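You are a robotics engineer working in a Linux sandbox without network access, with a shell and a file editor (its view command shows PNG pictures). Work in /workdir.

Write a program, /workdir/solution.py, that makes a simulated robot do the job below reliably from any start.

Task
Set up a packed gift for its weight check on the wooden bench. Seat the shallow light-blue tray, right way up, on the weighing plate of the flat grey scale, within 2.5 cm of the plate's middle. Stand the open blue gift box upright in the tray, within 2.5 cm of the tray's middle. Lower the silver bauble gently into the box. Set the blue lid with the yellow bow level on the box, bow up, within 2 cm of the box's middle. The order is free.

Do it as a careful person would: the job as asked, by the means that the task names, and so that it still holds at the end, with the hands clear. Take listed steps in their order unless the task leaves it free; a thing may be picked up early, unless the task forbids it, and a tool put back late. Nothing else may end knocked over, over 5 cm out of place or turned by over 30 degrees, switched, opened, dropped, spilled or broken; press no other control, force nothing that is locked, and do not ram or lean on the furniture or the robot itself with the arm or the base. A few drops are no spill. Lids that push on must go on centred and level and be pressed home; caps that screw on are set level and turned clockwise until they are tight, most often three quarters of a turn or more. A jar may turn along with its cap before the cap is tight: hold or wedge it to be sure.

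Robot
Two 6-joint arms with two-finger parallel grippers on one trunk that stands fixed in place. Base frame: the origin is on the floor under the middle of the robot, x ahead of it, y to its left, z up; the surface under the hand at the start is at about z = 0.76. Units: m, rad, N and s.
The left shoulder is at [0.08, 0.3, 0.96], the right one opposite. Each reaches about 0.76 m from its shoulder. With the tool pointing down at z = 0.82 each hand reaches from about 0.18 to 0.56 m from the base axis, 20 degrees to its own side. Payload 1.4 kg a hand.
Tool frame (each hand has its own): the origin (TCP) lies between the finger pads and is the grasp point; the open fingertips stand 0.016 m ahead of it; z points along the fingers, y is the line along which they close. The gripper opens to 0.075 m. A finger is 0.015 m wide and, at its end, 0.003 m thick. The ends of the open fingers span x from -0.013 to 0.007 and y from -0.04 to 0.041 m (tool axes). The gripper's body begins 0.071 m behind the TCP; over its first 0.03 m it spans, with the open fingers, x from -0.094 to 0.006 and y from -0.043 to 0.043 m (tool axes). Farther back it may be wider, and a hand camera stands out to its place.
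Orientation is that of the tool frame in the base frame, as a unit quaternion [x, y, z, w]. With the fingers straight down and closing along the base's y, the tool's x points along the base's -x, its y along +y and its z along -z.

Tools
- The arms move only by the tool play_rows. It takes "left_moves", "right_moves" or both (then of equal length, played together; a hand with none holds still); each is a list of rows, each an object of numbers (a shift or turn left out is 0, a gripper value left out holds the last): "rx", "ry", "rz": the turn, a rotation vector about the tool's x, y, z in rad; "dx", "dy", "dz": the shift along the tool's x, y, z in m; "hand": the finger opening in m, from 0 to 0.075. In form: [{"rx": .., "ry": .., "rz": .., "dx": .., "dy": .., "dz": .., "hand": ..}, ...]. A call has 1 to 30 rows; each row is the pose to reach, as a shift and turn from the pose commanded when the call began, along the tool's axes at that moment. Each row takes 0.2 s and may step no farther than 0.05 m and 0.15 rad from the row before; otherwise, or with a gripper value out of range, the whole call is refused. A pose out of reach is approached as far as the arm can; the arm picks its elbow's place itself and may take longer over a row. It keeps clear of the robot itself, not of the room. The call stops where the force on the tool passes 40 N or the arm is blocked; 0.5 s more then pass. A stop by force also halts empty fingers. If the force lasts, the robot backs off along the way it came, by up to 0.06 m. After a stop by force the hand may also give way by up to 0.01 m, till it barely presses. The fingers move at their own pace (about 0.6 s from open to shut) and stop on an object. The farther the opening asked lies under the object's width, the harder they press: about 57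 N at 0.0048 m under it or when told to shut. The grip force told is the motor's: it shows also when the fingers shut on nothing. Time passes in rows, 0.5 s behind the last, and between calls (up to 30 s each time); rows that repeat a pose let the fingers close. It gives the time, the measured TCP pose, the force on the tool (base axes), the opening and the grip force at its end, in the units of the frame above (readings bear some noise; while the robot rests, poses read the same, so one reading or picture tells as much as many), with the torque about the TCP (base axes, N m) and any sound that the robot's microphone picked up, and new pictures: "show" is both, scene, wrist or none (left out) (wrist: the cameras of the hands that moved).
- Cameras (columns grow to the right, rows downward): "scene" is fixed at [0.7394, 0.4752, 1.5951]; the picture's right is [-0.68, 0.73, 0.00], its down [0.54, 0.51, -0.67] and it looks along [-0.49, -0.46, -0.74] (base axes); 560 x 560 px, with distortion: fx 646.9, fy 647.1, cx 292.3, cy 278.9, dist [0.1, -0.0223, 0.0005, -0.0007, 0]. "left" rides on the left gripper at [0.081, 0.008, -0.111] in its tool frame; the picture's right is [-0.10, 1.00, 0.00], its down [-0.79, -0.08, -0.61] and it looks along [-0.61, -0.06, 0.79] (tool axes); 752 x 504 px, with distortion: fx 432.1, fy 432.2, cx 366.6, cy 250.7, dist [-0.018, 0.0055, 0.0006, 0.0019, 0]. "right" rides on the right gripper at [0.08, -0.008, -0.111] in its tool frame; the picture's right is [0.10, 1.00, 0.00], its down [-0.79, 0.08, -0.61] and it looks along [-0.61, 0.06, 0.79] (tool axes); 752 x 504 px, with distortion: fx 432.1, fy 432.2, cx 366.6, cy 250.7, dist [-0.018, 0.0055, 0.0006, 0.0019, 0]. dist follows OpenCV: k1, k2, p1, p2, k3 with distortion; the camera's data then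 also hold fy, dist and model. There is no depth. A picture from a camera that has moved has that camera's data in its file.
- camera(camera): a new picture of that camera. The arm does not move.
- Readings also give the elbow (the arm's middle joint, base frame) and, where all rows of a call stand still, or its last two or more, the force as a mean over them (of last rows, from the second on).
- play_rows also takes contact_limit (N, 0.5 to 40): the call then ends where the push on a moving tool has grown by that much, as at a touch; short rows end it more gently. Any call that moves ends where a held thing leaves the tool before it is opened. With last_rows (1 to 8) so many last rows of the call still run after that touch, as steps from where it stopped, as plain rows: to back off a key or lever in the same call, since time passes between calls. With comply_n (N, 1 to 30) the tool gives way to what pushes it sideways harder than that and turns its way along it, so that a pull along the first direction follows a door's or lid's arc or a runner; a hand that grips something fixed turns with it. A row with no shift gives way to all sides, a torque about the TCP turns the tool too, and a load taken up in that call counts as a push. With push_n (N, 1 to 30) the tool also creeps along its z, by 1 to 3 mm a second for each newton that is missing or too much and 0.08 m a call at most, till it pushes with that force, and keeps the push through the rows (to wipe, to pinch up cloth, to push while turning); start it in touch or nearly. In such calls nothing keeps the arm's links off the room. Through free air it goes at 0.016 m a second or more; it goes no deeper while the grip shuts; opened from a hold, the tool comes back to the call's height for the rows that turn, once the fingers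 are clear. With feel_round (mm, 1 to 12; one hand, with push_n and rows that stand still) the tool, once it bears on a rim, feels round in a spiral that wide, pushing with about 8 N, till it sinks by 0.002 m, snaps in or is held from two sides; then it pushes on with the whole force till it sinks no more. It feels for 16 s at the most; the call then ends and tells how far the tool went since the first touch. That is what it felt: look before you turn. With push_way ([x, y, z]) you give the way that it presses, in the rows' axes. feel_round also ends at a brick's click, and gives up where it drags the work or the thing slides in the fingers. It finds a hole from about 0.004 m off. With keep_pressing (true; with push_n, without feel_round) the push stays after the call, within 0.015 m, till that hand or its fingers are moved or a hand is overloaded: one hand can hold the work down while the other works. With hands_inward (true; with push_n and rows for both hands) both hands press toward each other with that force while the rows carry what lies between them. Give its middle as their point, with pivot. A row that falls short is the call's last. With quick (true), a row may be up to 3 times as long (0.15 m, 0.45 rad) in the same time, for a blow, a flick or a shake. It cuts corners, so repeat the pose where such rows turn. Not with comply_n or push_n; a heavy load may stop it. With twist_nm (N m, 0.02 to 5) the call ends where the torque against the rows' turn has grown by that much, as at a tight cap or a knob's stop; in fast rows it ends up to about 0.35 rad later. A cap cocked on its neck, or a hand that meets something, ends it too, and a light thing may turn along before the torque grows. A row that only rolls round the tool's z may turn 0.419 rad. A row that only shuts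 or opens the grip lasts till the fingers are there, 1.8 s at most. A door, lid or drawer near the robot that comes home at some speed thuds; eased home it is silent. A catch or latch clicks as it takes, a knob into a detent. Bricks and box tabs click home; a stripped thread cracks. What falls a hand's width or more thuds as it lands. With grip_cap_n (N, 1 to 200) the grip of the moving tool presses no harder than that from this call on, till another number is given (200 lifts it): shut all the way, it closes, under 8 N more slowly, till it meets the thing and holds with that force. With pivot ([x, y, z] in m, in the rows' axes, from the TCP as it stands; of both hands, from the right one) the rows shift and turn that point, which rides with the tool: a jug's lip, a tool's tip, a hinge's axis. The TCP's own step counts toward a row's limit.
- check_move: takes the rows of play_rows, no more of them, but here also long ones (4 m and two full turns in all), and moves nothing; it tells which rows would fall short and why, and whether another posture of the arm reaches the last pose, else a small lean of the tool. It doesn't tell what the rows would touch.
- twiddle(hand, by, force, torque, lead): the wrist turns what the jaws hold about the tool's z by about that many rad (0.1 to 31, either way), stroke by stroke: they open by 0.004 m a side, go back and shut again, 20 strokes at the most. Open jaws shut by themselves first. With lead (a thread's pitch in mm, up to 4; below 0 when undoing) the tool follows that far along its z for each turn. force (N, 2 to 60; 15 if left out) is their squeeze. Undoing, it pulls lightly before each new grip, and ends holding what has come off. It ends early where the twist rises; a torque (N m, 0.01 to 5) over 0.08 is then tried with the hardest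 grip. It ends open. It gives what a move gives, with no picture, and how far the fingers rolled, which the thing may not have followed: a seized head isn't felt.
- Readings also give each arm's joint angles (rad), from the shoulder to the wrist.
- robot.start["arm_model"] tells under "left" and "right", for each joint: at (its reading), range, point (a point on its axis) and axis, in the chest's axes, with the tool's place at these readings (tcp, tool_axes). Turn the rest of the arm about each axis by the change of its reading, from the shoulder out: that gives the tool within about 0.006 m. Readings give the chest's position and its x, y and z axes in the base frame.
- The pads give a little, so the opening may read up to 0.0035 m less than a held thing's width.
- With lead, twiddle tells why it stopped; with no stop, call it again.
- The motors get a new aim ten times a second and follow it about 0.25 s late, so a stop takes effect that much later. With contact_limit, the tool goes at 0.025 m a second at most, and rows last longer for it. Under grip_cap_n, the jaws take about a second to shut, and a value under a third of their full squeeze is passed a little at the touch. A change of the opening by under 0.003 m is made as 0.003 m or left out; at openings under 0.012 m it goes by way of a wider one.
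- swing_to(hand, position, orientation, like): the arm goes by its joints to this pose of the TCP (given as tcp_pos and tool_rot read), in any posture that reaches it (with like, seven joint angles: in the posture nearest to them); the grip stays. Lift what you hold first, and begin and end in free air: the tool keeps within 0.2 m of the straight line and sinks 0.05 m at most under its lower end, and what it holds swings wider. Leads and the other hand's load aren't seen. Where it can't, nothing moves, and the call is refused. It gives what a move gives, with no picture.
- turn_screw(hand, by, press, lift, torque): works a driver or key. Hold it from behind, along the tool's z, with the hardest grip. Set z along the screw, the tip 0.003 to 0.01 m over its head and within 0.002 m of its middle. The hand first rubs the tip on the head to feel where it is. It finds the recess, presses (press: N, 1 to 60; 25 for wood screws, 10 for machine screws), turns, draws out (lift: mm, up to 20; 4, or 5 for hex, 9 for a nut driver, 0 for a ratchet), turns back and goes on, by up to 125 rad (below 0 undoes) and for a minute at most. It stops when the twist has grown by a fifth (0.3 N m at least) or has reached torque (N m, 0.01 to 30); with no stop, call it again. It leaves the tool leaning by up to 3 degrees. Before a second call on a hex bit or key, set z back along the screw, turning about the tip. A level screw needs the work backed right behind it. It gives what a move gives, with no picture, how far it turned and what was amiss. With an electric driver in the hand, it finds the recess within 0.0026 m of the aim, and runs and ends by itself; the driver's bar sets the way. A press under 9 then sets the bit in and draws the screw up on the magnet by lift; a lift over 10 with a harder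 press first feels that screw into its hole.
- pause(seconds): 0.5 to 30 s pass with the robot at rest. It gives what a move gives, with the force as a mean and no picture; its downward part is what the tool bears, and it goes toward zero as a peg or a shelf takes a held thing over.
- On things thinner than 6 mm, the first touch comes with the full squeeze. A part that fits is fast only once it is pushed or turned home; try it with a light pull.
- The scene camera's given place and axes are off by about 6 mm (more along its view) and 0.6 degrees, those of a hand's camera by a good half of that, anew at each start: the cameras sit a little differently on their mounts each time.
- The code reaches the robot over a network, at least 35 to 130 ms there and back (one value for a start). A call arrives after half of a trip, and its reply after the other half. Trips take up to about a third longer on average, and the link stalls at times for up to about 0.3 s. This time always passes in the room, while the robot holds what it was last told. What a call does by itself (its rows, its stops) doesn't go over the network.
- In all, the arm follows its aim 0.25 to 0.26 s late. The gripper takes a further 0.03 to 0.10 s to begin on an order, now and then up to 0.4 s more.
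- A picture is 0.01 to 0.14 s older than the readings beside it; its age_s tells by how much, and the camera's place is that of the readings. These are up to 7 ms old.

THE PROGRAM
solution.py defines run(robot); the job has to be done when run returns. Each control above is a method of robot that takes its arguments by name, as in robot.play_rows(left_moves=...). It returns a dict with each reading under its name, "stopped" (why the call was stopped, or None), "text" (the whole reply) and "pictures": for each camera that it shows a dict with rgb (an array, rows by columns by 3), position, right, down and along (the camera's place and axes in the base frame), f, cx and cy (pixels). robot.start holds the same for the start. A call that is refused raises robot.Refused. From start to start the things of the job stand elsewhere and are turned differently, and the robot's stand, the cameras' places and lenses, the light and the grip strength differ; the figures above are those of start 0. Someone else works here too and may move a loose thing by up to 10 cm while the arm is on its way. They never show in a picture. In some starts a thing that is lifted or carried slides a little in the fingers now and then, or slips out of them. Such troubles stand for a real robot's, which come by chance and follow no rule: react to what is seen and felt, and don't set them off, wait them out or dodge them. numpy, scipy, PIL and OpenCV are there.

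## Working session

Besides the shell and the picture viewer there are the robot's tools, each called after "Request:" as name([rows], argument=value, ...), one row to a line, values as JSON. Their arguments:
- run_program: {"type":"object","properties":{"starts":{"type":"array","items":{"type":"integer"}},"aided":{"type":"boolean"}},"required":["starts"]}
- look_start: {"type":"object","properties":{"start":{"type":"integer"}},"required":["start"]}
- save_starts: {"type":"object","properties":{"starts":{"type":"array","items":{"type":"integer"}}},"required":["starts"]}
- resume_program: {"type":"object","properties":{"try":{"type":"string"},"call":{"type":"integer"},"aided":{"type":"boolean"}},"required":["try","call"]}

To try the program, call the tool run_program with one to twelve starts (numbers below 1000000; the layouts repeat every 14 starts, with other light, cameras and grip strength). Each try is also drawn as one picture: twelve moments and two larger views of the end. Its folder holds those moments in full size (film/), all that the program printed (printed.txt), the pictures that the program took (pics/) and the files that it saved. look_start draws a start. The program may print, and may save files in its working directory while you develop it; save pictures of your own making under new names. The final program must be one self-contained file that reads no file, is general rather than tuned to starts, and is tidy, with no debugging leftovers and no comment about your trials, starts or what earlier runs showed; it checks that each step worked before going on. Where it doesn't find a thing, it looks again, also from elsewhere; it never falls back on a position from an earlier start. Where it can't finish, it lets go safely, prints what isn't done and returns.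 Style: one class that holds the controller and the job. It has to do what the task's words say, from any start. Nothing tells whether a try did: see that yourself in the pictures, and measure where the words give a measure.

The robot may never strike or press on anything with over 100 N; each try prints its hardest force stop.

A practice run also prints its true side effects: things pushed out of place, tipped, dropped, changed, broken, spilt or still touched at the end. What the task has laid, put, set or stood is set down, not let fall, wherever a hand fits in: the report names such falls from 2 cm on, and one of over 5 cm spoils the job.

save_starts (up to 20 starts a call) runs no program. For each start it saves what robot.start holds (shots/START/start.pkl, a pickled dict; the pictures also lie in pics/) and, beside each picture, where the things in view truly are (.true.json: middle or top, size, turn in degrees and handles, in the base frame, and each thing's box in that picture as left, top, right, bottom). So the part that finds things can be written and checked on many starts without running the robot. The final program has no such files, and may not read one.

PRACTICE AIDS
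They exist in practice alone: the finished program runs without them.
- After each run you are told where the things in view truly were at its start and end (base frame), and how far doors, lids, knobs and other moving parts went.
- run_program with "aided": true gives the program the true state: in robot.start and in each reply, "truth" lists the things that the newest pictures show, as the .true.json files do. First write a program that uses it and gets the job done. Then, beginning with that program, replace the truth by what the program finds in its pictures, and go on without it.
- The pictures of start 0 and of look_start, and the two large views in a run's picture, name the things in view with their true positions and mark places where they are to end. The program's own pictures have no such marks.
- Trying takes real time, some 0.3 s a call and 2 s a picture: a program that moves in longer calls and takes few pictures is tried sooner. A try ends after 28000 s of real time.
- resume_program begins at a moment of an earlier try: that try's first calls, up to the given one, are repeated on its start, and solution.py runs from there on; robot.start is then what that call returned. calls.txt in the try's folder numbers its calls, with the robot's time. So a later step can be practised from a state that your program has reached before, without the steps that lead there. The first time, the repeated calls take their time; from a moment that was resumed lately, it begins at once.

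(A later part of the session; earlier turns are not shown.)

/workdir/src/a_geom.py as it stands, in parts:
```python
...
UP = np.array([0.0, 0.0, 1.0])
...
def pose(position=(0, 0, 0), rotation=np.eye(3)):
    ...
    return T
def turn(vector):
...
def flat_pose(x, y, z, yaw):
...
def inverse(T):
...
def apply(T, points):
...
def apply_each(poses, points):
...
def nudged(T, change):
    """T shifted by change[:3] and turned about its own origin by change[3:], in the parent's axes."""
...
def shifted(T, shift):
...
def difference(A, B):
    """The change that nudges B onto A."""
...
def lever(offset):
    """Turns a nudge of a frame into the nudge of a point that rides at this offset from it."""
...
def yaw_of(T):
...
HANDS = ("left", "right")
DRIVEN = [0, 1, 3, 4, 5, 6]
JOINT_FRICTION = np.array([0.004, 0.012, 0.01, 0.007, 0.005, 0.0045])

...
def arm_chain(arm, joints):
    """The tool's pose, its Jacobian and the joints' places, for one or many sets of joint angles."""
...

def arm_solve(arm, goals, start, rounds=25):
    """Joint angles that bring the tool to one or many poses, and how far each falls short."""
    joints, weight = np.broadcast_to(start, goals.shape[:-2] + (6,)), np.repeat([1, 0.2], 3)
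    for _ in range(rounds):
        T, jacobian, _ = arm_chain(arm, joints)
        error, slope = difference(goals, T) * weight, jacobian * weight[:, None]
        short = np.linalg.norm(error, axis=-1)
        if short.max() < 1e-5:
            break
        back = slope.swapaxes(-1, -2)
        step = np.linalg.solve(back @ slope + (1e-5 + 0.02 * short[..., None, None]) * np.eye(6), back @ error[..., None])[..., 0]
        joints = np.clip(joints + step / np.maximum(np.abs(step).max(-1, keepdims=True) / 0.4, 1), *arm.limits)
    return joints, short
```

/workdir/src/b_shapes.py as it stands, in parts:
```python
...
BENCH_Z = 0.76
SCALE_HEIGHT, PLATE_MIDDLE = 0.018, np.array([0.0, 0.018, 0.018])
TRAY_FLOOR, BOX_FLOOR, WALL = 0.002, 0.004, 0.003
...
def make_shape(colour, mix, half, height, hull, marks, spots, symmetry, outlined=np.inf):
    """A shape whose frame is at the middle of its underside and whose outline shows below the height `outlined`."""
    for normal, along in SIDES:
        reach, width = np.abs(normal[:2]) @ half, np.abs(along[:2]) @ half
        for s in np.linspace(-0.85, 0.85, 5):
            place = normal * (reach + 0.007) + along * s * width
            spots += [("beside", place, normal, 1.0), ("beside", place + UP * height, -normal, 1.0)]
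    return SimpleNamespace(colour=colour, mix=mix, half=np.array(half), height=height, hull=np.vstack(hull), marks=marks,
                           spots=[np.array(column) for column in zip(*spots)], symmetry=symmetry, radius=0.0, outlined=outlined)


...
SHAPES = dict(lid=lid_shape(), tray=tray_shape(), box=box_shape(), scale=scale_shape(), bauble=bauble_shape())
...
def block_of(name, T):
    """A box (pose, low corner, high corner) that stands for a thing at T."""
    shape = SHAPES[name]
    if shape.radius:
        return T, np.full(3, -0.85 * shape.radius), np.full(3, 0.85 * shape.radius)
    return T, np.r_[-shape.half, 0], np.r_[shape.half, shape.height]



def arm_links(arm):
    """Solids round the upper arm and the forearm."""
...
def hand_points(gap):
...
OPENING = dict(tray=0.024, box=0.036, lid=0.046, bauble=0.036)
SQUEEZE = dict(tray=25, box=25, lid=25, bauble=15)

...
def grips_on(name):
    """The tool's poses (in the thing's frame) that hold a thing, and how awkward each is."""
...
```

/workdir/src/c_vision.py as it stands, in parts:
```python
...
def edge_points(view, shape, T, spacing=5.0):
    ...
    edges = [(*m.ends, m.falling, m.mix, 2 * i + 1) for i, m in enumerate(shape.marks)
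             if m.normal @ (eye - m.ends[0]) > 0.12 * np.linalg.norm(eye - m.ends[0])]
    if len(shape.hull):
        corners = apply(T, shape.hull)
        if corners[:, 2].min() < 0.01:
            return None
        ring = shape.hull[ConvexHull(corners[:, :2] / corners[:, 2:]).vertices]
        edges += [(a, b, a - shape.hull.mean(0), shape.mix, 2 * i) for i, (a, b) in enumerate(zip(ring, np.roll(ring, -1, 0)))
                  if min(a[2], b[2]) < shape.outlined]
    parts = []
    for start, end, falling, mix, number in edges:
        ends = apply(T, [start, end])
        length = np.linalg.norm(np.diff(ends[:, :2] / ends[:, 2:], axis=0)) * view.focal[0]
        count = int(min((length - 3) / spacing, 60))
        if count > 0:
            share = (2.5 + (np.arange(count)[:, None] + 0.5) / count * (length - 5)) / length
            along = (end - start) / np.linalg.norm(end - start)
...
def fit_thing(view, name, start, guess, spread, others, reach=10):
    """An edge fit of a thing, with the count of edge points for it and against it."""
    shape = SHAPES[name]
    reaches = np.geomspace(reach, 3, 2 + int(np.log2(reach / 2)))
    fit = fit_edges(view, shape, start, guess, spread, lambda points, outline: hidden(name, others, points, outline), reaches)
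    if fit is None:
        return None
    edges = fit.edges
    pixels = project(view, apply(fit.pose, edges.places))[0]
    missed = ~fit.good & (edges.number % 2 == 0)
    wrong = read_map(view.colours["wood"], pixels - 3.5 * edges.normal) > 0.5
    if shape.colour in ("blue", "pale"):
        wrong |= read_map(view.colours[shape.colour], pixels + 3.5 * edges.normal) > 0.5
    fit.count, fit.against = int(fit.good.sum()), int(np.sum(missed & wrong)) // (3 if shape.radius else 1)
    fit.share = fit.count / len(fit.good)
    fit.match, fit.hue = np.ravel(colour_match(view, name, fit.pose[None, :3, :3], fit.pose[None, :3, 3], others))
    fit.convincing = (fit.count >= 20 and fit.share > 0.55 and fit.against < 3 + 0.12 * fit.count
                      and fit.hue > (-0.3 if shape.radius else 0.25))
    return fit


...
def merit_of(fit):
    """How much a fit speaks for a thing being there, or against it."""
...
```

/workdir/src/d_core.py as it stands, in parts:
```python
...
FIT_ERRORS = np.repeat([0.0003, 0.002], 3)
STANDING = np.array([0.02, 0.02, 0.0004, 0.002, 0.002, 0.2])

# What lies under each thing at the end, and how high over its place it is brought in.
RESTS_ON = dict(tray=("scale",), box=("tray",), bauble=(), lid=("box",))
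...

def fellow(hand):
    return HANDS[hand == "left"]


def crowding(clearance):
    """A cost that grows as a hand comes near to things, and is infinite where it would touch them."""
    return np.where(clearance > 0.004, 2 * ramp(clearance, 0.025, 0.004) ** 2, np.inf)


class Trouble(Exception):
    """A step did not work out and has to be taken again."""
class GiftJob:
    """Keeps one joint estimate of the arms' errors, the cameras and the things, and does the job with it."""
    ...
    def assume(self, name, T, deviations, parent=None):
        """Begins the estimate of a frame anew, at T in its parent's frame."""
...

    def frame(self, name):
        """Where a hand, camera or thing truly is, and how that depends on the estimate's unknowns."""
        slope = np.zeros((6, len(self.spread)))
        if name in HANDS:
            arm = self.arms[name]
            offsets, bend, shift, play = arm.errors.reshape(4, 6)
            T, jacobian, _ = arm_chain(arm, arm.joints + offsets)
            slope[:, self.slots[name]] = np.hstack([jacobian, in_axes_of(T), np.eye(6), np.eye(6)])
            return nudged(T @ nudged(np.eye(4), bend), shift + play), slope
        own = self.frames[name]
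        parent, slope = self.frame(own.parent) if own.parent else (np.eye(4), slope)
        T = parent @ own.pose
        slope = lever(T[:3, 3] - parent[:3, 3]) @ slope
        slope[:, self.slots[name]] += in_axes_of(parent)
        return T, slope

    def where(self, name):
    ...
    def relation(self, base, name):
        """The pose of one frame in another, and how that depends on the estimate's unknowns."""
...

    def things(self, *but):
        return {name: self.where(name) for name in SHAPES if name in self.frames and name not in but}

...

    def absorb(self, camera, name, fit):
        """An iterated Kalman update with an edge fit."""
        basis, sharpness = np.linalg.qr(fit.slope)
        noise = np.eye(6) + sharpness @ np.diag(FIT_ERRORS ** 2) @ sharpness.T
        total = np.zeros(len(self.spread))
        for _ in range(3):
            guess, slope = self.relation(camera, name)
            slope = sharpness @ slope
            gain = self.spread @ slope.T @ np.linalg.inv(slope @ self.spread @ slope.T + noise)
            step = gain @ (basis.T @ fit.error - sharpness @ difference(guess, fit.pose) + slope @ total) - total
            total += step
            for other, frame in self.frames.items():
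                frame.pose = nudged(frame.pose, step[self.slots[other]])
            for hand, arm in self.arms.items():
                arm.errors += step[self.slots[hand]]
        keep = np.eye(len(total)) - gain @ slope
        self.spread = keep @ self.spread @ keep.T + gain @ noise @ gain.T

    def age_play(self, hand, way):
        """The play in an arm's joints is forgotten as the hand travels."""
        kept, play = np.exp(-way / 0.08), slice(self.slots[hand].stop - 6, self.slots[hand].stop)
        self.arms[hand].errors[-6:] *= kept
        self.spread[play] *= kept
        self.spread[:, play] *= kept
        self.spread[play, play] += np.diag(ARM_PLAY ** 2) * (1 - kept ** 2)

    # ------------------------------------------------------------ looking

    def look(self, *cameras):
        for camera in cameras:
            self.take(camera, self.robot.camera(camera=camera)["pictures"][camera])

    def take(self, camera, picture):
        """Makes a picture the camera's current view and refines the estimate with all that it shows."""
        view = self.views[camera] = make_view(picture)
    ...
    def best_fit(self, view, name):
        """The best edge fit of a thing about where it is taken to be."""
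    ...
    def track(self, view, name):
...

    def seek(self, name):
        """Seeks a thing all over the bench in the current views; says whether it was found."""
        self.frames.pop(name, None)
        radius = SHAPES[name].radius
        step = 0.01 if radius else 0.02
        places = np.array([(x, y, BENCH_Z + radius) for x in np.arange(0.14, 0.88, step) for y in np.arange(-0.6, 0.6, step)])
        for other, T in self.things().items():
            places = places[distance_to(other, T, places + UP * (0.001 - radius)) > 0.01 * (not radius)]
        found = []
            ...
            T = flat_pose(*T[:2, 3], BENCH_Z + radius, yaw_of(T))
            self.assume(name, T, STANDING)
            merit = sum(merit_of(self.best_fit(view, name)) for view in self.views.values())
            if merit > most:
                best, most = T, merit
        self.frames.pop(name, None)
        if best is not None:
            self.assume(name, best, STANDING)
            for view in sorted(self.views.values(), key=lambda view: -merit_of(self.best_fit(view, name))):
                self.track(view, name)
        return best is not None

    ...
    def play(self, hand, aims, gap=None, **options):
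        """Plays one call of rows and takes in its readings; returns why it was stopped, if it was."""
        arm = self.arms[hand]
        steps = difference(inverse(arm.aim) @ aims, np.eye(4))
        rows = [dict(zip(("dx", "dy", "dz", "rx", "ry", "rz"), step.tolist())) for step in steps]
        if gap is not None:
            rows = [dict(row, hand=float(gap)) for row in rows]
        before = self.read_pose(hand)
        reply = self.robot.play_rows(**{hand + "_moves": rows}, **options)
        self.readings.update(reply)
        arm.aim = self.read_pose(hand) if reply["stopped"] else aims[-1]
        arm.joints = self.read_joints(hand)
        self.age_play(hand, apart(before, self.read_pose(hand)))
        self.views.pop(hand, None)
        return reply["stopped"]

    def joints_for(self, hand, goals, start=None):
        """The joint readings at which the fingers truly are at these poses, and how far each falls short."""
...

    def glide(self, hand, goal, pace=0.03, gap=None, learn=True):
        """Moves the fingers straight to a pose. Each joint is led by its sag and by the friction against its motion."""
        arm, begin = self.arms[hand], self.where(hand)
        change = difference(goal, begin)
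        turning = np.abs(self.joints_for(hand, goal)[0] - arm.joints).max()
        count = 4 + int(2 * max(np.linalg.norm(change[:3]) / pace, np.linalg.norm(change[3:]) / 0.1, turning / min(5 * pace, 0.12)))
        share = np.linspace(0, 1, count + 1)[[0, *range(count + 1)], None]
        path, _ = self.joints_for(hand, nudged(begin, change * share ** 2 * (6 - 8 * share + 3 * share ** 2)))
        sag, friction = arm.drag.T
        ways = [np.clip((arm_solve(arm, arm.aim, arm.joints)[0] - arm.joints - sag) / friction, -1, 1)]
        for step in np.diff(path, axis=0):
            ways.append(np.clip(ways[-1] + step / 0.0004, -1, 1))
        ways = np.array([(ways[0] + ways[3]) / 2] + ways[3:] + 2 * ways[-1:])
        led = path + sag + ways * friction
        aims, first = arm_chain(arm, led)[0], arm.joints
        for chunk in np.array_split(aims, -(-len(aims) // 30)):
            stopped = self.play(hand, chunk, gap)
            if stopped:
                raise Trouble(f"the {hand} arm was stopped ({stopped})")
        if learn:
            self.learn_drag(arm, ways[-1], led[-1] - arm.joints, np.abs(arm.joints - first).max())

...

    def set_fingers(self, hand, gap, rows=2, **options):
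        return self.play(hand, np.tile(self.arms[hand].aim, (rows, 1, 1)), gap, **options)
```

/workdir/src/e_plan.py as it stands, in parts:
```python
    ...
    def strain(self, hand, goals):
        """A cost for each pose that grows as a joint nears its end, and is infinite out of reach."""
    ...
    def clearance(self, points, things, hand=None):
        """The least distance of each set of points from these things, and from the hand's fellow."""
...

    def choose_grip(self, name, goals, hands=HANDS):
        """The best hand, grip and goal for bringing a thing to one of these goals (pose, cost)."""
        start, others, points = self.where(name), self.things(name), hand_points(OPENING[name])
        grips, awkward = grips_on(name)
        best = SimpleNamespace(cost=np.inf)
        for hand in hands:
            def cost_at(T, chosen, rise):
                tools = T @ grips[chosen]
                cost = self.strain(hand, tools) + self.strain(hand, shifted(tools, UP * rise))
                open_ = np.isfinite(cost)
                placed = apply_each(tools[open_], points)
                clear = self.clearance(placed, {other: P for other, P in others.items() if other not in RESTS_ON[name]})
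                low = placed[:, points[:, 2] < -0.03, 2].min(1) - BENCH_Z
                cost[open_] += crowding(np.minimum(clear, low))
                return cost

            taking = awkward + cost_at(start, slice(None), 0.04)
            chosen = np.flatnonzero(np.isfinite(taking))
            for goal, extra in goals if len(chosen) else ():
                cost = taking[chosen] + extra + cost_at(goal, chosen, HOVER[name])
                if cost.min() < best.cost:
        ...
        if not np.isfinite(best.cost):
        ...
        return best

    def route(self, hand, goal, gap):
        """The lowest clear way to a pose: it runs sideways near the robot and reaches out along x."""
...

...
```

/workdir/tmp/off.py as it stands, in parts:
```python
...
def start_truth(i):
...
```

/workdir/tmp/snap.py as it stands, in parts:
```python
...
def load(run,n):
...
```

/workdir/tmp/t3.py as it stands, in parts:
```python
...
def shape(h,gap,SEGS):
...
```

View /workdir/tmp/a.png

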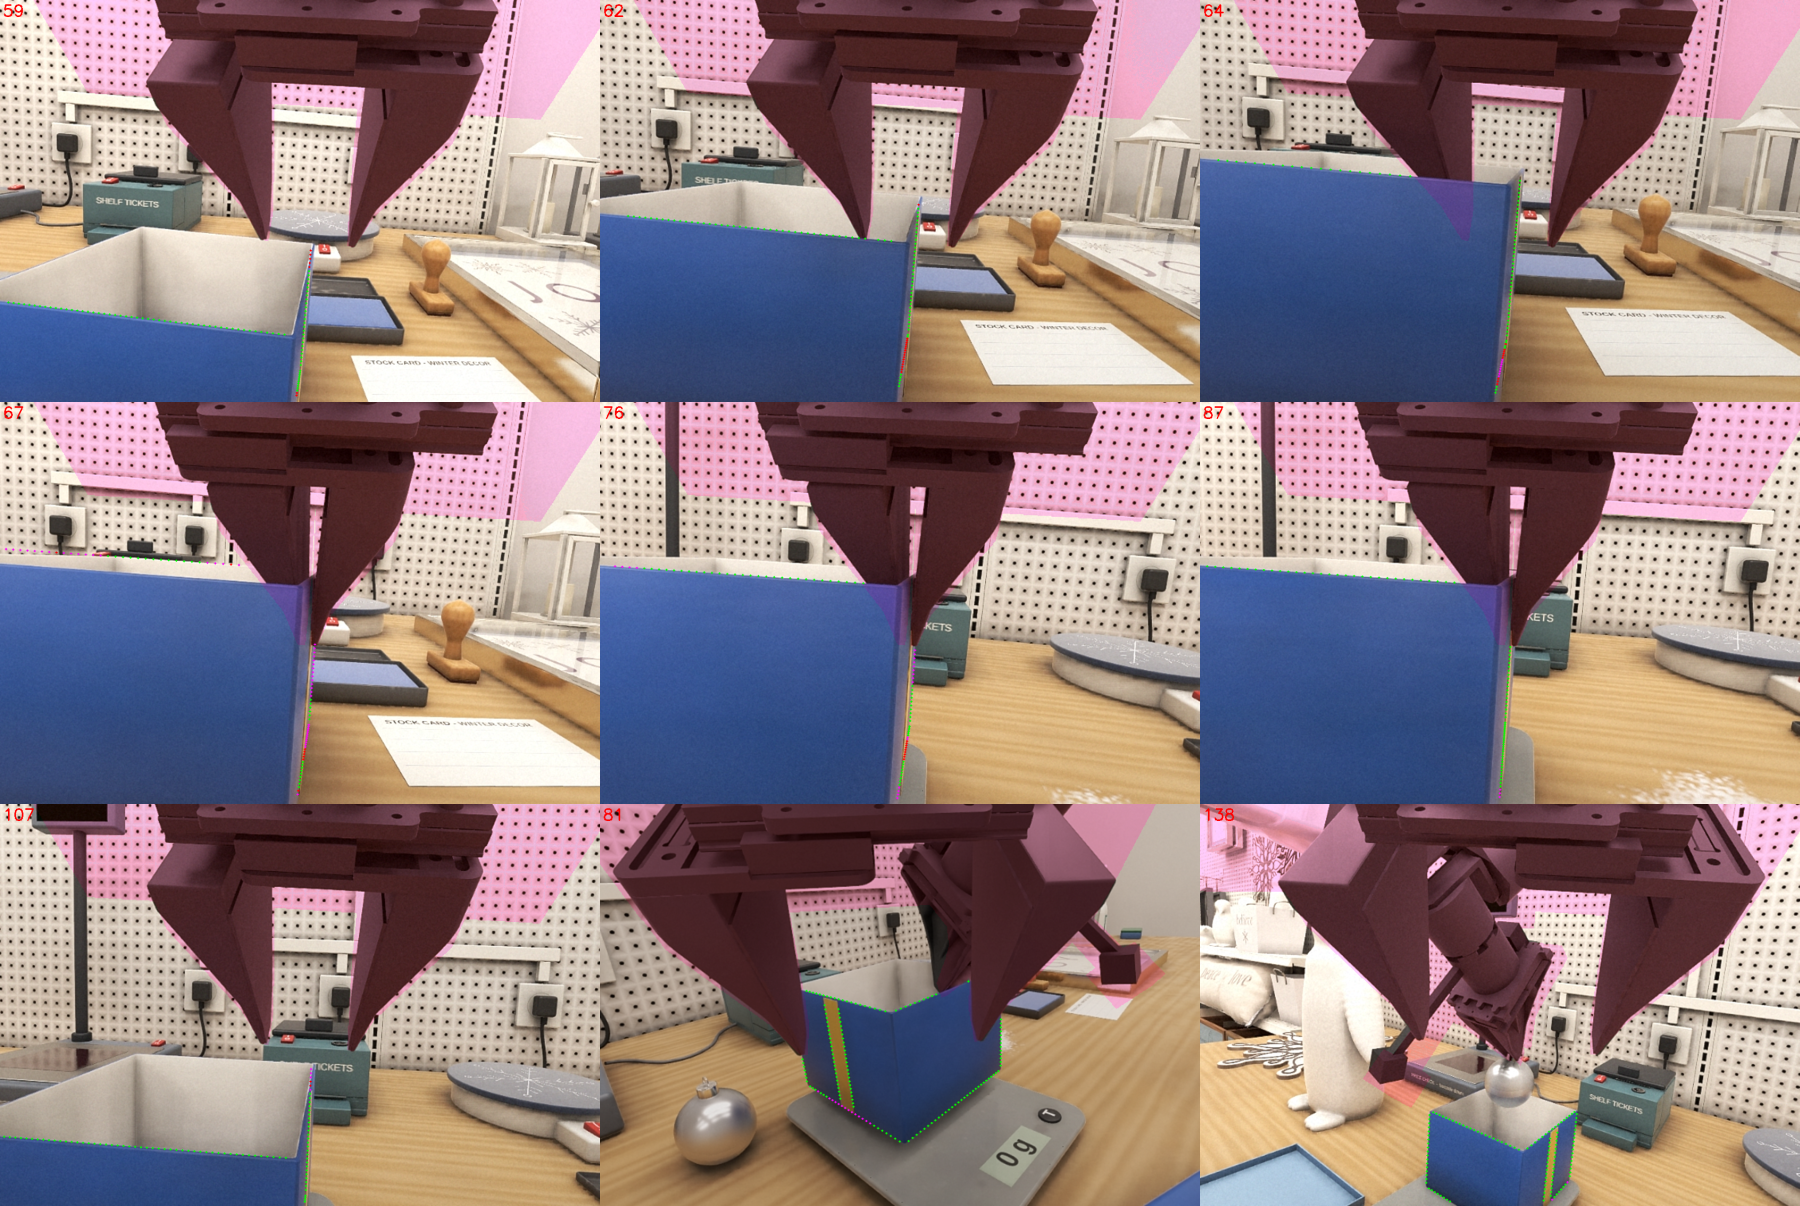

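```bash
cd /workdir; python3 - <<'E'
import re
p='src/c_vision.py';s=open(p).read()
s=s.replace("""                  if min(a[2], b[2]) < shape.outlined]""","""                  if min(a[2], b[2]) < shape.outlined or eye[2] - shape.height > 0.6 * np.linalg.norm(eye)]""")
open(p,'w').write(s)
p='src/b_shapes.py';s=open(p).read()
s=s.replace('''"""A shape whose frame is at the middle of its underside and whose outline shows below the height `outlined`."""''','''"""A shape whose frame is at the middle of its underside; from the height `outlined` up, its outline shows from above only."""''')
open(p,'w').write(s)
E
python3 tmp/snap.py 007 18 88 114 135 box;  grep -n "look" runs/007_start7/dev.txt | cut -c1-30 | tail -32 | tr '\n' ';'; python3 tmp/snap.py 007 168 171 174 177 185 189 195 196 216 lid box
```

```text
18 scene  box:77/2/0.73/0.92/0.91
88 scene  box:52/1/0.57/0.71/0.91
114 scene  box:70/2/0.56/0.77/0.87
135 scene  (box:56/2/0.55/0.65/0.85)
202:#151 look left pic 65  (bo;203:#152 look scene pic 66  li;208:#155 look right pic 67  bo;209:#156 look left pic 68  (bo;210:#157 look scene pic 69  li;215:#160 look right pic 70  bo;216:#161 look left pic 71  (bo;217:#162 look scene pic 72  li;226:#168 look left pic 73  lid;227:#169 look scene pic 74  li;229:#171 look left pic 75  lid;232:#174 look left pic 76  (li;233:#175 look scene pic 77  li;237:#177 look left pic 78  (li;238:#178 look scene pic 79  li;241:#180 look left pic 80  (li;242:#181 look scene pic 81  li;248:#185 look left pic 82  (li;249:#186 look scene pic 83  li;253:#189 look right pic 84  li;258:#194 look right pic 85  li;259:#195 look left pic 86  (li;260:#196 look scene pic 87  li;267:#201 look right pic 88  li;268:#202 look left pic 89  (li;269:#203 look scene pic 90  li;277:#209 look right pic 91  (l;278:#210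 look left pic 92  lid;279:#211 look scene pic 93  (l;284:#214 look right pic 94  li;285:#215 look left pic 95  (li;286:#216 look scene pic 96  li;168 left  lid:164/6/0.87/0.60/0.81 box:37/0/0.70/0.32/0.97
171 left  lid:151/14/0.70/0.55/0.57 box:65/2/0.83/0.37/0.96
174 left  (lid:96/30/0.57/0.29/0.39) box:40/6/0.65/0.27/0.89
177 left  (lid:68/12/0.39/0.54/0.77) box:25/0/0.74/0.24/0.95
185 left  (lid:66/6/0.39/0.44/0.57)
189 right  lid:58/6/0.85/0.40/0.64 box:115/1/0.96/0.54/0.82
195 left  (lid:71/5/0.44/0.27/0.37)
196 scene  lid:49/2/0.83/0.18/0.66 (box:11/2/0.24/0.21/0.69)
216 scene  lid:59/2/0.94/0.16/0.81 (box:10/1/0.24/0.15/0.75)
```

View /workdir/tmp/a.png

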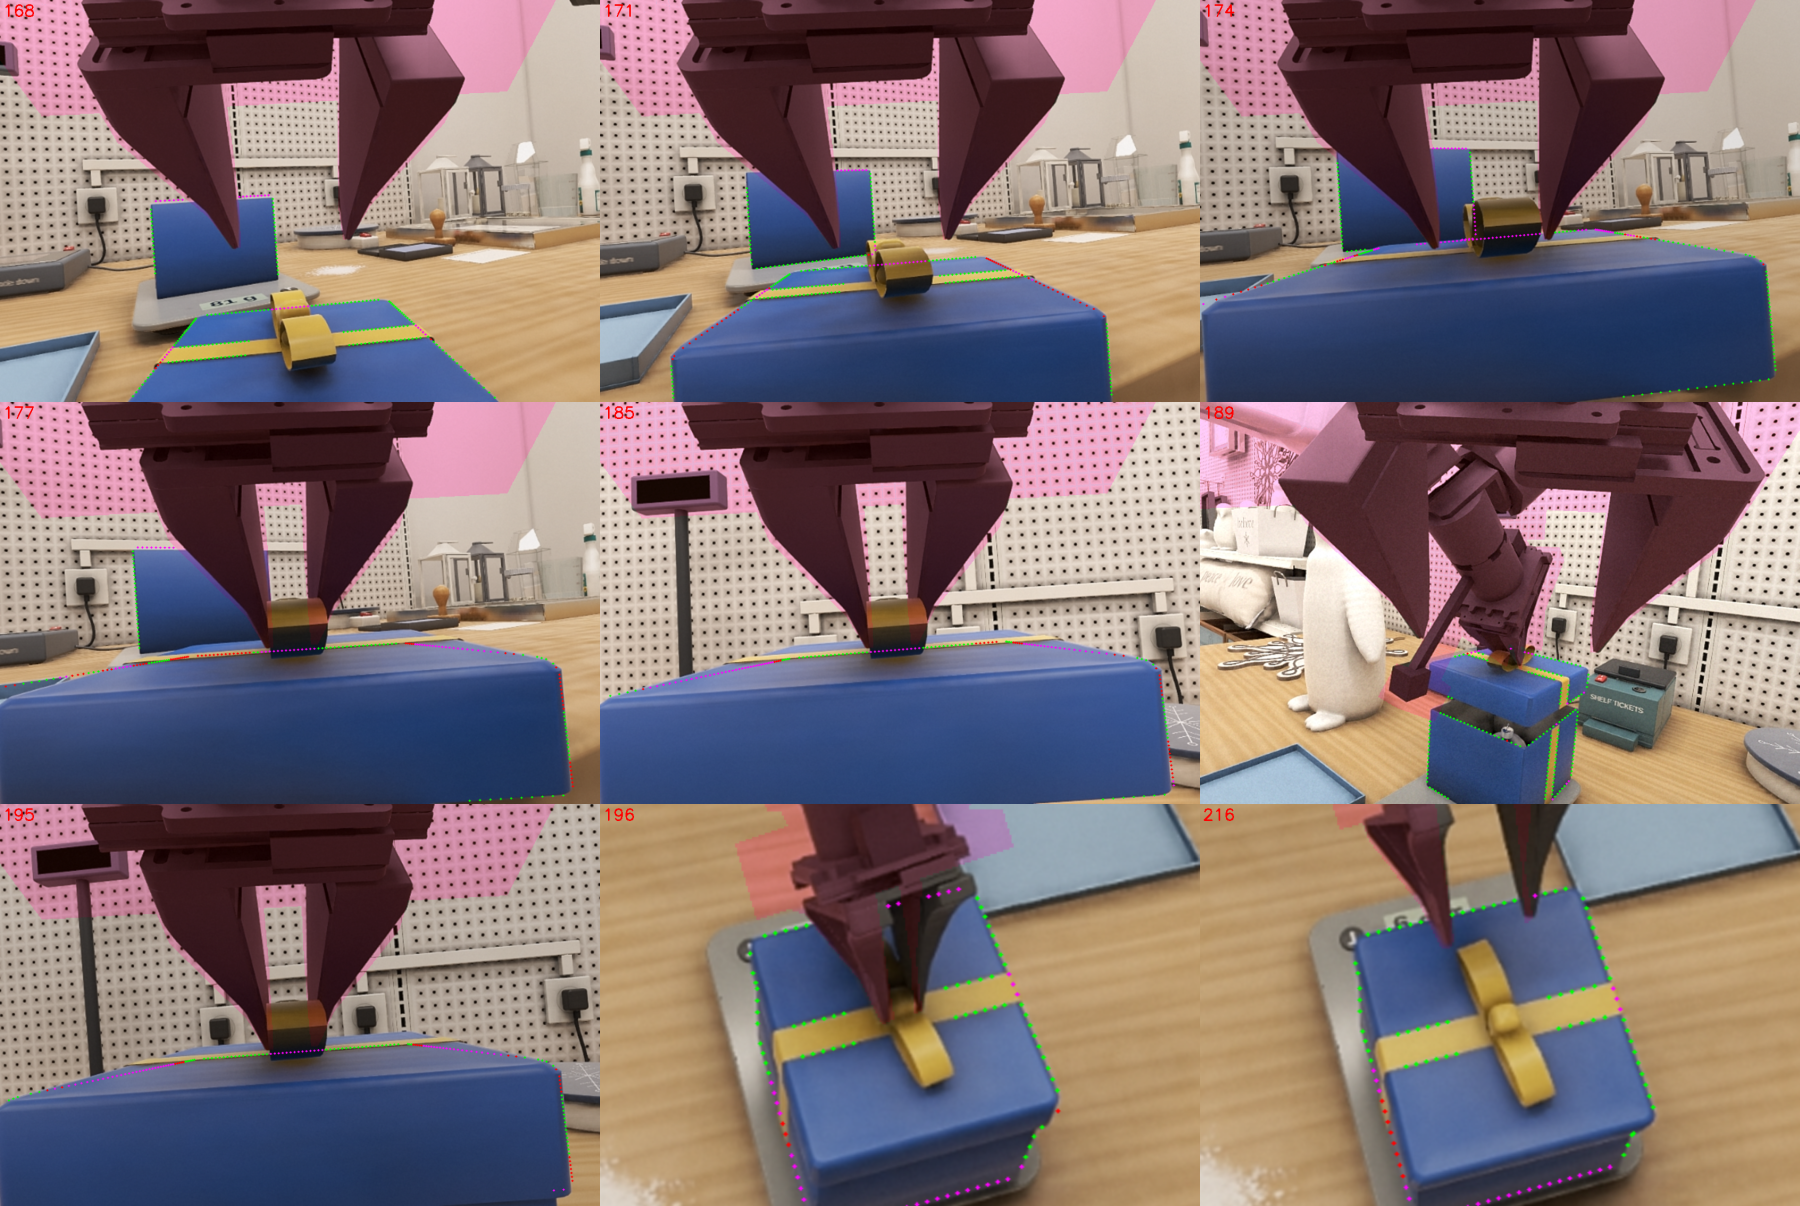

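```bash
cd /workdir; cp -r src tmp/src_bak1; python3 - <<'E'
p='src/c_vision.py';s=open(p).read()
s=s.replace("fit.share > 0.55 and","fit.share > 0.5 and")
open(p,'w').write(s)

p='src/a_geom.py';s=open(p).read()
s=s.replace("JOINT_FRICTION = np.array([0.004, 0.012, 0.01, 0.007, 0.005, 0.0045])","JOINT_FRICTION = np.array([0.004, 0.015, 0.007, 0.006, 0.005, 0.0045])\nJOINT_JERK = np.array([0.0006, 0.002, 0.004, 0.003, 0.001, 0.001])")
s=s.replace('''def arm_solve(''','''def burden(arm, tools):
    """How each joint's sag and friction scale with the reach."""
    reach = np.linalg.norm(tools[..., :2, 3] - arm.points[0, :2], axis=-1)
    return np.where(np.arange(6) == 1, 0.25 + 1.3 * reach[..., None], 1.0)


def arm_solve(''')
open(p,'w').write(s)

p='src/d_core.py';s=open(p).read()
a=s.index("# What lies under each thing");b=s.index("def fellow(")
s=s[:a]+'''SHAKEN, PUSHED = np.repeat([0.001, 0.012], 3), np.array([0.003, 0.003, 0.001, 0.008, 0.008, 0.025])
LOOSE, ASTRAY = np.repeat([0.004, 0.05], 3), np.repeat([0.014, 0.16], 3)

# How much a miss of the hand counts, along and about the base's axes.
MISS_WEIGHTS = np.array([1.0, 1.0, 0.6, 0.04, 0.04, 0.1])


'''+s[b:]
s=s.replace('''    def frame(self, name):''','''    def loosen(self, name, deviations):
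        """Allows for a thing having moved; a ball's turning is not followed."""
        slot = self.slots[name]
        self.spread[slot, slot] += np.diag(np.square(deviations) * np.repeat([1, name != "bauble"], 3))

    def attach(self, name, parent):
        """From now on a thing rides with this hand or thing, or with none."""
        T, slope = self.relation(parent, name) if parent else self.frame(name)
        change = np.eye(len(self.spread))
        change[self.slots[name]] = slope
        self.spread = change @ self.spread @ change.T
        self.frames[name] = SimpleNamespace(pose=T, parent=parent)

    def frame(self, name):''')
s=s.replace('''    def things(self, *but):''','''    def doubt(self, base, name):
        """The standard deviation of one frame's place in another, along the worst direction."""
        slope = self.relation(base, name)[1][:3]
        return np.sqrt(np.linalg.eigvalsh(slope @ self.spread @ slope.T)[-1])

    def things(self, *but):''')
a=s.index("    def absorb(");b=s.index("    def age_play(")
s=s[:a]+'''    def absorb(self, camera, name, fit):
        """An iterated Kalman update with an edge fit. A fit that comes as a surprise means that something has shifted."""
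        basis, sharpness = np.linalg.qr(fit.slope)
        noise = np.eye(6) + sharpness @ np.diag(FIT_ERRORS ** 2) @ sharpness.T

        def innovation():
            guess, slope = self.relation(camera, name)
            slope = sharpness @ slope
            return basis.T @ fit.error - sharpness @ difference(guess, fit.pose), slope, np.linalg.inv(slope @ self.spread @ slope.T + noise)

        error, _, weight = innovation()
        fit.surprise = error @ weight @ error
        if name in SHAPES and fit.surprise > 30:
            self.loosen(name, LOOSE)
        total = np.zeros(len(self.spread))
        for _ in range(3):
            error, slope, weight = innovation()
            gain = self.spread @ slope.T @ weight
            step = gain @ (error + slope @ total) - total
            total += step
            for other, frame in self.frames.items():
                frame.pose = nudged(frame.pose, step[self.slots[other]])
            for hand, arm in self.arms.items():
                arm.errors += step[self.slots[hand]]
        keep = np.eye(len(total)) - gain @ slope
        self.spread = keep @ self.spread @ keep.T + gain @ noise @ gain.T

    def rest(self, name, base, height):
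        """Takes in that a thing lies flat at this height on another."""
        T = self.relation(base, name)[0]
        self.absorb(base, name, SimpleNamespace(pose=flat_pose(*T[:2, 3], height, yaw_of(T)), error=np.zeros(6),
                                                slope=np.diag([0, 0, 1, 1, 1, 0] / STANDING)))

'''+s[b:]
s=s.replace('''    def seek(self, name):''','''    def seen(self, name):
        return any(name in view.seen for view in self.views.values())

    def track_in_all(self, name):
        for view in sorted(self.views.values(), key=lambda view: -merit_of(self.best_fit(view, name))):
            self.track(view, name)

    def seek_near(self, name):
        """Seeks a thing in the current views about where it was, at any lean; says whether it was found."""
        spread = self.spread.copy()
        for deviations in (LOOSE, ASTRAY):
            self.loosen(name, deviations)
            if sum(merit_of(self.best_fit(view, name)) for view in self.views.values()) > 30:
                self.track_in_all(name)
                return True
        self.spread = spread
        return False

    def seek(self, name):''')
s=s.replace('''            for view in sorted(self.views.values(), key=lambda view: -merit_of(self.best_fit(view, name))):
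                self.track(view, name)
        return best is not None''','''            self.track_in_all(name)
        return best is not None''')
s=s.replace('''        self.views.pop(hand, None)
        return reply["stopped"]''','''        self.views.clear()
        return reply["stopped"]''')
a=s.index("    def glide(");b=s.index("    def set_fingers(")
s=s[:a]+'''    def glide(self, hand, goal, pace=0.03, gap=None, free=True):
        """Moves the fingers straight to a pose; `free` says that they meet nothing on the way."""
        begin = self.where(hand)
        change = difference(goal, begin)
        turning = np.abs(self.joints_for(hand, goal)[0] - self.arms[hand].joints).max()
        shares = easing(max(np.linalg.norm(change[:3]) / pace, np.linalg.norm(change[3:]) / 0.1, turning / min(5 * pace, 0.12)))
        self.follow(hand, self.joints_for(hand, nudged(begin, change * shares))[0], gap, free)

    def follow(self, hand, path, gap=None, free=True):
        """Takes the joints along a path. Each is led by its sag and by the friction against its motion."""
        arm, first = self.arms[hand], self.arms[hand].joints
        scale = burden(arm, arm_chain(arm, path)[0])
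        sag, friction = arm.drag.T
        ways = [np.clip(((arm_solve(arm, arm.aim, first)[0] - first) / scale[0] - sag) / friction, -1, 1)]
        for step in np.diff(path, axis=0):
            ways.append(np.clip(ways[-1] + step / 0.0004, -1, 1))
        ways = np.array([(ways[0] + ways[3]) / 2] + ways[3:] + 2 * ways[-1:]) * (np.ptp(path, axis=0) > 1e-6)
        led = path + scale * (sag + ways * friction)
        for aims in np.array_split(arm_chain(arm, led)[0], -(-len(led) // 30)):
            stopped = self.play(hand, aims, gap)
            if stopped:
                raise Trouble(f"the {hand} arm was stopped ({stopped})")
        if free:
            learn_drag(arm, ways[-1], (led[-1] - arm.joints) / scale[-1], np.abs(arm.joints - first).max())

    def miss(self, hand, goal, point):
        """How far a point that rides with the hand is from where the goal puts it, and how the joints change that."""
        arm, T = self.arms[hand], self.where(hand)
        slope = lever(T[:3, :3] @ point) @ arm_chain(arm, arm.joints)[1]
        return MISS_WEIGHTS * difference(goal @ pose(point), T @ pose(point)), MISS_WEIGHTS[:, None] * slope

    def settle(self, hand, goal, tolerance, point=np.zeros(3), pace=0.012, tries=5):
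        """Brings a point that rides with the hand to its goal. The shoulder sticks most, so it rests if it can."""
        for _ in range(tries):
            error, slope = self.miss(hand, goal, point)
            if np.linalg.norm(error) < tolerance:
                break
            step = np.insert(np.linalg.lstsq(np.delete(slope, 1, 1), error, rcond=None)[0], 1, 0)
            if np.linalg.norm(error - slope @ step) < 0.7 * tolerance and np.abs(step).max() < 0.06:
                self.follow(hand, self.arms[hand].joints + step * easing(np.abs(step).max() / 0.02))
            else:
                self.glide(hand, goal, pace)
        return np.linalg.norm(self.miss(hand, goal, point)[0])

'''+s[b:]
s=s.replace('''def crowding(''','''def easing(steps):
    """The shares of a move at its rows, slow toward the end, for a move that is so many full steps long."""
    count = 4 + int(2 * steps)
    share = np.linspace(0, 1, count + 1)[[0, *range(count + 1)], None]
    return share ** 2 * (6 - 8 * share + 3 * share ** 2)


def learn_drag(arm, ways, lag, travel):
    """A Kalman update of each joint's sag and friction from how far it stayed behind its aim."""
    arm.drag_spread[:, 0, 0] += JOINT_FRICTION ** 2 * (0.005 + 0.5 * min(travel, 0.5))
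    slope = np.c_[np.ones(6), ways] * (np.abs(ways) > 0.99)[:, None]
    shared = np.einsum("jab,jb->ja", arm.drag_spread, slope)
    gain = shared / (np.sum(slope * shared, 1) + JOINT_JERK ** 2)[:, None]
    arm.drag += gain * (lag - np.sum(slope * arm.drag, 1))[:, None]
    arm.drag = np.clip(arm.drag, np.outer(JOINT_FRICTION, [-2.5, 0.3]), np.outer(JOINT_FRICTION, [2.5, 2]))
    arm.drag_spread -= gain[:, :, None] * shared[:, None, :]


def crowding(''')
open(p,'w').write(s)
E
cat tmp/t16.py | head -40; python3 - <<'E'
exec(open('/workdir/tmp/off.py').read())
for i in range(14):
    TP=start_truth(i);print(i,' '.join('%s %s %.0f'%(n,(T[:2,3]*1000).round().astype(int),np.degrees(yaw_of(T))) for n,T in sorted(TP.items())))
s=pickle.load(open('/workdir/shots/0/start.pkl','rb'));j=GiftJob(SimpleNamespace(start=s));print(j.arms['left'].limits,j.arms['left'].points)
E
```

```text
__name__='x';exec(open('/workdir/tmp/t14.py').read())
np.set_printoptions(precision=1,formatter={'float':lambda x:'%5.1f'%x})
run=sys.argv[1];M=moves(run);L={int(l.split()[0][1:]):l for l in open(glob.glob(f'runs/{run}*')[0]+'/dev.txt') if 'glide' in l}
for m in M['right']:
    if m.n in L and int(sys.argv[2])<=m.n<=int(sys.argv[3]):
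        l=L[m.n];e=np.array(l.split('err [')[1].split(']')[0].split(),float)
        print('%2d %3s'%(m.n,l.split()[3]),'err',e[:3],'dq',np.clip((m.q-m.q0)*1000,-99,99).round().astype(int).tolist(),'\tlag',(m.qc[-1]-m.q)*1000)
0 bauble [589 160] 177 box [ 377 -181] -80 lid [291  76] -81 scale [540  30] -90 tray [324 339] -90
1 bauble [612 198] -94 box [ 388 -212] -9 lid [358  83] -130 scale [590  30] -90 tray [428 383] -90
2 bauble [571 139] -27 box [ 400 -258] 16 lid [282 -24] 79 scale [540 -20] -90 tray [391 268] -90
3 bauble [630 174] 3 box [ 453 -264] 80 lid [380 -12] -82 scale [590 -20] -90 tray [329 240] -90
4 bauble [711 164] 55 box [ 556 -221] 19 lid [421  87] -3 scale [640 -20] -90 tray [504 295] -90
5 bauble [661 183] 105 box [ 511 -213] 80 lid [418  32] 173 scale [640  30] -90 tray [377 213] -90
6 bauble [527 162] -180 box [ 443 -262] -68 lid [367 -65] -168 scale [590  30] -90 tray [348 265] -90
7 bauble [696 167] 9 box [ 537 -223] -7 lid [351  30] -21 scale [590  30] -90 tray [363 233] -90
8 bauble [611 193] 55 box [ 455 -180] 168 lid [279  29] -93 scale [540  30] -90 tray [320 302] -90
9 bauble [700 204] 162 box [ 466 -253] 158 lid [389  -4] 26 scale [640  30] -90 tray [472 357] -90
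10 bauble [709 174] 94 box [ 546 -282] -106 lid [406 -44] 67 scale [640 -20] -90 tray [436 245] -90
11 bauble [598 136] -92 box [ 612 -202] -71 lid [310 -51] 146 scale [540 -20] -90 tray [272 182] -90
12 bauble [612 155] -23 box [ 468 -207] 95 lid [ 293 -100] -85 scale [540 -20] -90 tray [308 210] -90
13 bauble [709 199] -41 box [ 484 -208] 138 lid [371  34] -7 scale [590  30] -90 tray [351 275] -90
[[-2.58 -1.54  0.03 -1.54  0.03 -2.06]
 [ 3.02  2.06  3.05  1.54  3.11  2.06]] [[0.06 0.3  0.92]
 [0.08 0.3  0.96]
 [0.2  0.3  1.2 ]
 [0.44 0.3  1.13]
 [0.48 0.3  1.05]
 [0.44 0.3  1.02]]
```

```bash
cd /workdir; python3 - <<'E'
p='src/b_shapes.py';s=open(p).read()
s=s.rstrip('\n')+'''


# ---------------------------------------------------------------- ways of setting things down

# In the order of the job: what each thing goes on, its place there, and how far it may end from that.
BASES = dict(tray="scale", box="tray", bauble="box", lid="box")
SEATS = dict(tray=PLATE_MIDDLE, box=UP * TRAY_FLOOR, bauble=UP * (BOX_FLOOR + 0.03), lid=UP * 0.0704)
SLACK = dict(tray=(0.018, 0.018, 0.005), box=(0.02, 0.006, 0.004), bauble=(0.045, 0.045, 0.02), lid=(0.006, 0.006, 0.004))

# Stages: lean, shift toward the low side, height over the seat. The box and the lid fit closely: they go in with
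# one side low, slide till that side bears, and only then come level.
STAGES = dict(tray=((0, 0, 0.022), (0, 0, 0.01), (0, 0, 0)),
              box=((0.12, -0.007, 0.028), (0.12, -0.007, 0.004), (0.12, 0.004, 0.004), (0, 0.003, 0.001), (0, 0.002, 0)),
              bauble=((0.17, 0, 0.106), (0, 0, 0.012), (0, 0, 0)),
              lid=((0.19, 0.006, 0.042), (0.19, 0.006, 0.017), (0.19, -0.003, 0.017), (0, -0.004, 0.014), (0, -0.0005, 0)))


def way_in(name, offset, yaw, low, cost=0.0):
    """A thing's poses at each stage, in the frame of its base, and the point of it that leads."""
    pivot = np.r_[low * SHAPES[name].half * (name in ("box", "lid")), 0]
    low, turned = np.r_[low, 0], flat_pose(0, 0, 0, yaw)
    axis = np.cross(UP, low) / np.linalg.norm(low)
    poses = [pose(SEATS[name] + np.r_[offset, lift] + pivot + shift * low, turn(axis * lean)) @ pose(-pivot) @ turned
             for lean, shift, lift in STAGES[name]]
    return SimpleNamespace(poses=np.array(poses), lead=apply(inverse(turned), pivot), cost=cost)


def ways_in(name, yaw, homeward):
    """The ways onto a base, in whose frame the thing now has this yaw and the arm stands toward `homeward`."""
    if name == "tray":
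        return [way_in(name, (0, -0.007), k * np.pi, homeward) for k in (0, 1)]
    if name == "box":
        return [way_in(name, (0, 0), k * np.pi / 2, np.array([0, np.sign(homeward[1])])) for k in range(4)]
    if name == "lid":
        return [way_in(name, (0, 0), k * np.pi / 2, np.where(homeward < 0, -1, 1)) for k in range(4)]
    return [way_in(name, homeward * near, yaw + swing, homeward, 10 * abs(near))
            for near in (-0.018, -0.009, 0, 0.009, 0.018) for swing in np.radians(np.arange(-60, 61, 10))]
'''
s=s.replace('''SQUEEZE = dict(''','''PARTING = dict(tray=0.014, box=0.022, lid=0.036, bauble=0.026)
GRIPPED = dict(tray=(0.0008, 0.009), box=(0.0008, 0.009), lid=(0.01, 0.026), bauble=(0.009, 0.02))
RISE = dict(tray=0.025, box=0.042, lid=0.03, bauble=0.028)
SQUEEZE = dict(''')
s=s.replace("    return T, np.r_[-shape.half, 0], np.r_[shape.half, shape.height]\n\n\n\n","    return T, np.r_[-shape.half, 0], np.r_[shape.half, shape.height]\n\n\n")
open(p,'w').write(s)

p='src/e_plan.py';s=open(p).read()
a=s.index("    def choose_grip(");b=s.index("    def route(")
s=s[:a]+'''    def cost_along(self, hand, tools, things, gap):
        """The cost of each row of tool poses: of the worst strain in it, and of the least room among these things."""
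        cost = np.zeros(len(tools))
        for column in tools.swapaxes(0, 1):
            open_ = np.isfinite(cost)
            if open_.any():
                cost[open_] = np.maximum(cost[open_], self.strain(hand, column[open_]))
        points, open_ = hand_points(gap), np.isfinite(cost)
        placed = apply_each(tools[open_].reshape(-1, 4, 4), points)
        room = np.minimum(self.clearance(placed, things), placed[:, points[:, 2] < -0.03, 2].min(1) - BENCH_Z)
        cost[open_] += crowding(room.reshape(-1, tools.shape[1]).min(1))
        return 2 * cost

    def choose_way(self, name, hand, grips, costs):
        """The best of these grips (with their costs so far) and the best way to bring a thing onto its base with it."""
        base = self.where(BASES[name])
        homeward = apply(inverse(base), self.arms[hand].points[0])[:2]
        ways = ways_in(name, yaw_of(inverse(base) @ self.where(name)), homeward / np.linalg.norm(homeward))
        stages = np.array([[way.poses[0], nudged(way.poses[1], difference(*way.poses[:2]) / 2), *way.poses[-2:]] for way in ways])
        tools = base @ stages[:, None] @ grips[None, :, None]
        things = self.things(name, *[BASES[name]] * (name != "bauble"))
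        total = self.cost_along(hand, tools.reshape(-1, *tools.shape[2:]), things, PARTING[name]).reshape(len(ways), -1)
        total += costs + np.array([[way.cost] for way in ways])
        i, j = np.unravel_index(total.argmin(), total.shape)
        return SimpleNamespace(cost=total[i, j], hand=hand, grip=grips[j], way=ways[i])

    def choose_grip(self, name):
        """The best hand, grip and way for bringing a thing to its place."""
        grips, awkward = grips_on(name)
        tools = self.where(name) @ grips
        plans = []
        for hand in HANDS:
            costs = awkward + self.cost_along(hand, np.stack([tools, shifted(tools, UP * RISE[name])], 1), self.things(name), OPENING[name])
            chosen = np.argsort(costs)[:np.isfinite(costs).sum()]
            if len(chosen):
                plans.append(self.choose_way(name, hand, grips[chosen], costs[chosen]))
        if not any(np.isfinite(plan.cost) for plan in plans):
            raise Trouble(f"no hand can bring the {name} to its place")
        return min(plans, key=lambda plan: plan.cost)

'''+s[b:]
open(p,'w').write(s)
E
cat > tmp/t13.py <<'E'
exec(open('/workdir/tmp/off.py').read())
def desc(j,n,p):
    T=j.where(n)@p.grip;P=j.where(BASES[n])@p.way.poses[-1];G=P@p.grip
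    hd=lambda T:np.degrees(np.arctan2(-T[0,1],T[1,1]))
    el=[j.joints_for(p.hand,X,j.arms[p.hand].at)[0][2] for X in (T,shifted(T,UP*RISE[n]),j.where(BASES[n])@p.way.poses[0]@p.grip,G)]
    return '%s %s t%.0f hd %.0f>%.0f at %s el %.2f c%.2f|'%(n,p.hand[0],np.degrees(np.arccos(-T[2,2])),hd(T),hd(G),((G-P if n!='bauble' else P-j.where('box'))[:2,3]*1000).round().astype(int),min(el),p.cost)
for i in (map(int,sys.argv[1:]) if sys.argv[1:] else range(14)):
    s=pickle.load(open(f'/workdir/shots/{i}/start.pkl','rb'));j=GiftJob(SimpleNamespace(start=s));TP=start_truth(i)
    for n,T in TP.items():j.assume(n,T,STANDING)
    out='';t=time.time()
    for n,base in BASES.items():
        B=j.where(base)
        try:
            p=j.choose_grip(n);out+=desc(j,n,p);j.assume(n,B@p.way.poses[-1],STANDING)
        except Trouble as e:out+=str(e)+'|';j.assume(n,B@pose(SEATS[n]),STANDING)
    print(i,'%.1f'%(time.time()-t),out)
E
python3 tmp/t13.py
```

```text
0 14.2 tray l t9 hd 90>-90 at [-68   6] el 0.84 c0.27|box l t29 hd -80>-90 at [-64  10] el 1.01 c0.52|bauble l t29 hd -23>-13 at [0 0] el 1.06 c0.52|lid l t33 hd -81>-0 at [-10   0] el 1.00 c0.65|
1 11.0 tray l t29 hd -0>-0 at [-10  84] el 1.01 c0.52|box l t37 hd -9>-0 at [-11  64] el 0.96 c0.68|bauble l t37 hd 16>-4 at [0 0] el 0.91 c0.73|lid r t53 hd 50>-0 at [-13   0] el 1.02 c0.98|
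2 14.2 tray l t21 hd -0>-0 at [-8 83] el 0.90 c0.43|box r t25 hd 16>-0 at [ -9 -64] el 1.06 c0.44|bauble l t33 hd -7>-17 at [0 0] el 0.98 c0.65|lid r t37 hd 79>-0 at [-11   0] el 1.10 c0.67|
3 8.3 tray r t29 hd -0>-0 at [-10 -84] el 0.97 c0.54|box r t33 hd -10>0 at [-10 -64] el 0.96 c0.61|bauble l t41 hd -27>-17 at [ 8 -5] el 0.79 c1.11|lid r t45 hd 98>-0 at [-12   0] el 1.02 c0.85|
4 3.2 tray l t41 hd -0>-0 at [-12  83] el 0.81 c0.93|box r t45 hd 19>-0 at [-12 -64] el 1.01 c0.80|bauble l t49 hd -15>-15 at [ 8 -4] el 0.62 c2.91|lid r t53 hd -3>-0 at [-13   0] el 0.91 c1.07|
5 5.2 tray l t37 hd -0>-0 at [-11  84] el 0.86 c0.85|box r t49 hd -10>0 at [-12 -64] el 0.92 c0.91|bauble l t45 hd -15>-15 at [ 8 -4] el 0.76 c1.50|lid l t53 hd -7>-0 at [-13   0] el 0.97 c1.02|
6 13.5 tray l t29 hd -0>-0 at [-10  84] el 1.01 c0.60|box r t41 hd 22>-0 at [-12 -64] el 1.04 c0.72|bauble l t37 hd -30>-0 at [0 0] el 0.86 c0.77|lid l t45 hd 12>-0 at [-12   0] el 1.08 c0.81|
7 4.7 tray l t29 hd -0>-0 at [-10  84] el 1.01 c0.57|box r t41 hd -7>-0 at [-12 -64] el 1.04 c0.72|bauble l t45 hd -21>-11 at [ 8 -4] el 0.85 c1.25|lid l t45 hd -21>-0 at [-12   0] el 1.08 c0.82|
8 11.8 tray l t9 hd 90>-90 at [-68   6] el 0.84 c0.30|box r t29 hd -12>-0 at [-10 -64] el 0.98 c0.53|bauble l t29 hd -15>-15 at [0 0] el 1.05 c0.51|lid l t37 hd -93>-0 at [-11   0] el 1.15 c0.65|
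9 4.3 tray l t41 hd -0>-0 at [-12  84] el 1.04 c0.72|box r t49 hd -22>-0 at [-12 -64] el 0.92 c0.92|bauble l t45 hd -8>-18 at [ 8 -4] el 0.78 c1.65|lid l t53 hd 26>-0 at [-13   0] el 0.97 c1.01|
10 3.2 tray l t41 hd -0>-0 at [-12  83] el 0.80 c0.87|box r t45 hd -16>-0 at [-12 -64] el 1.01 c0.80|bauble l t49 hd -6>-16 at [ 8 -4] el 0.63 c2.82|lid r t53 hd 67>-0 at [-13   0] el 0.91 c1.07|
11 11.6 tray r t13 hd 90>90 at [-68  -7] el 0.89 c0.30|box r t29 hd 19>90 at [-64 -10] el 1.04 c0.51|bauble l t33 hd -2>-12 at [0 0] el 0.94 c0.64|lid r t37 hd -34>-0 at [-11   0] el 1.10 c0.72|
12 10.3 tray l t21 hd -0>-0 at [-8 83] el 0.90 c0.53|box r t25 hd 5>0 at [ -9 -64] el 1.06 c0.44|bauble l t33 hd 7>-13 at [0 0] el 0.95 c0.64|lid r t37 hd 95>-0 at [-11   0] el 1.10 c0.67|
13 4.5 tray l t29 hd -0>-0 at [-10  84] el 1.01 c0.58|box r t41 hd 48>0 at [-12 -64] el 1.04 c0.72|bauble l t45 hd -11>-11 at [ 8 -4] el 0.79 c1.31|lid l t45 hd -7>-0 at [-12   0] el 1.08 c0.81|
```

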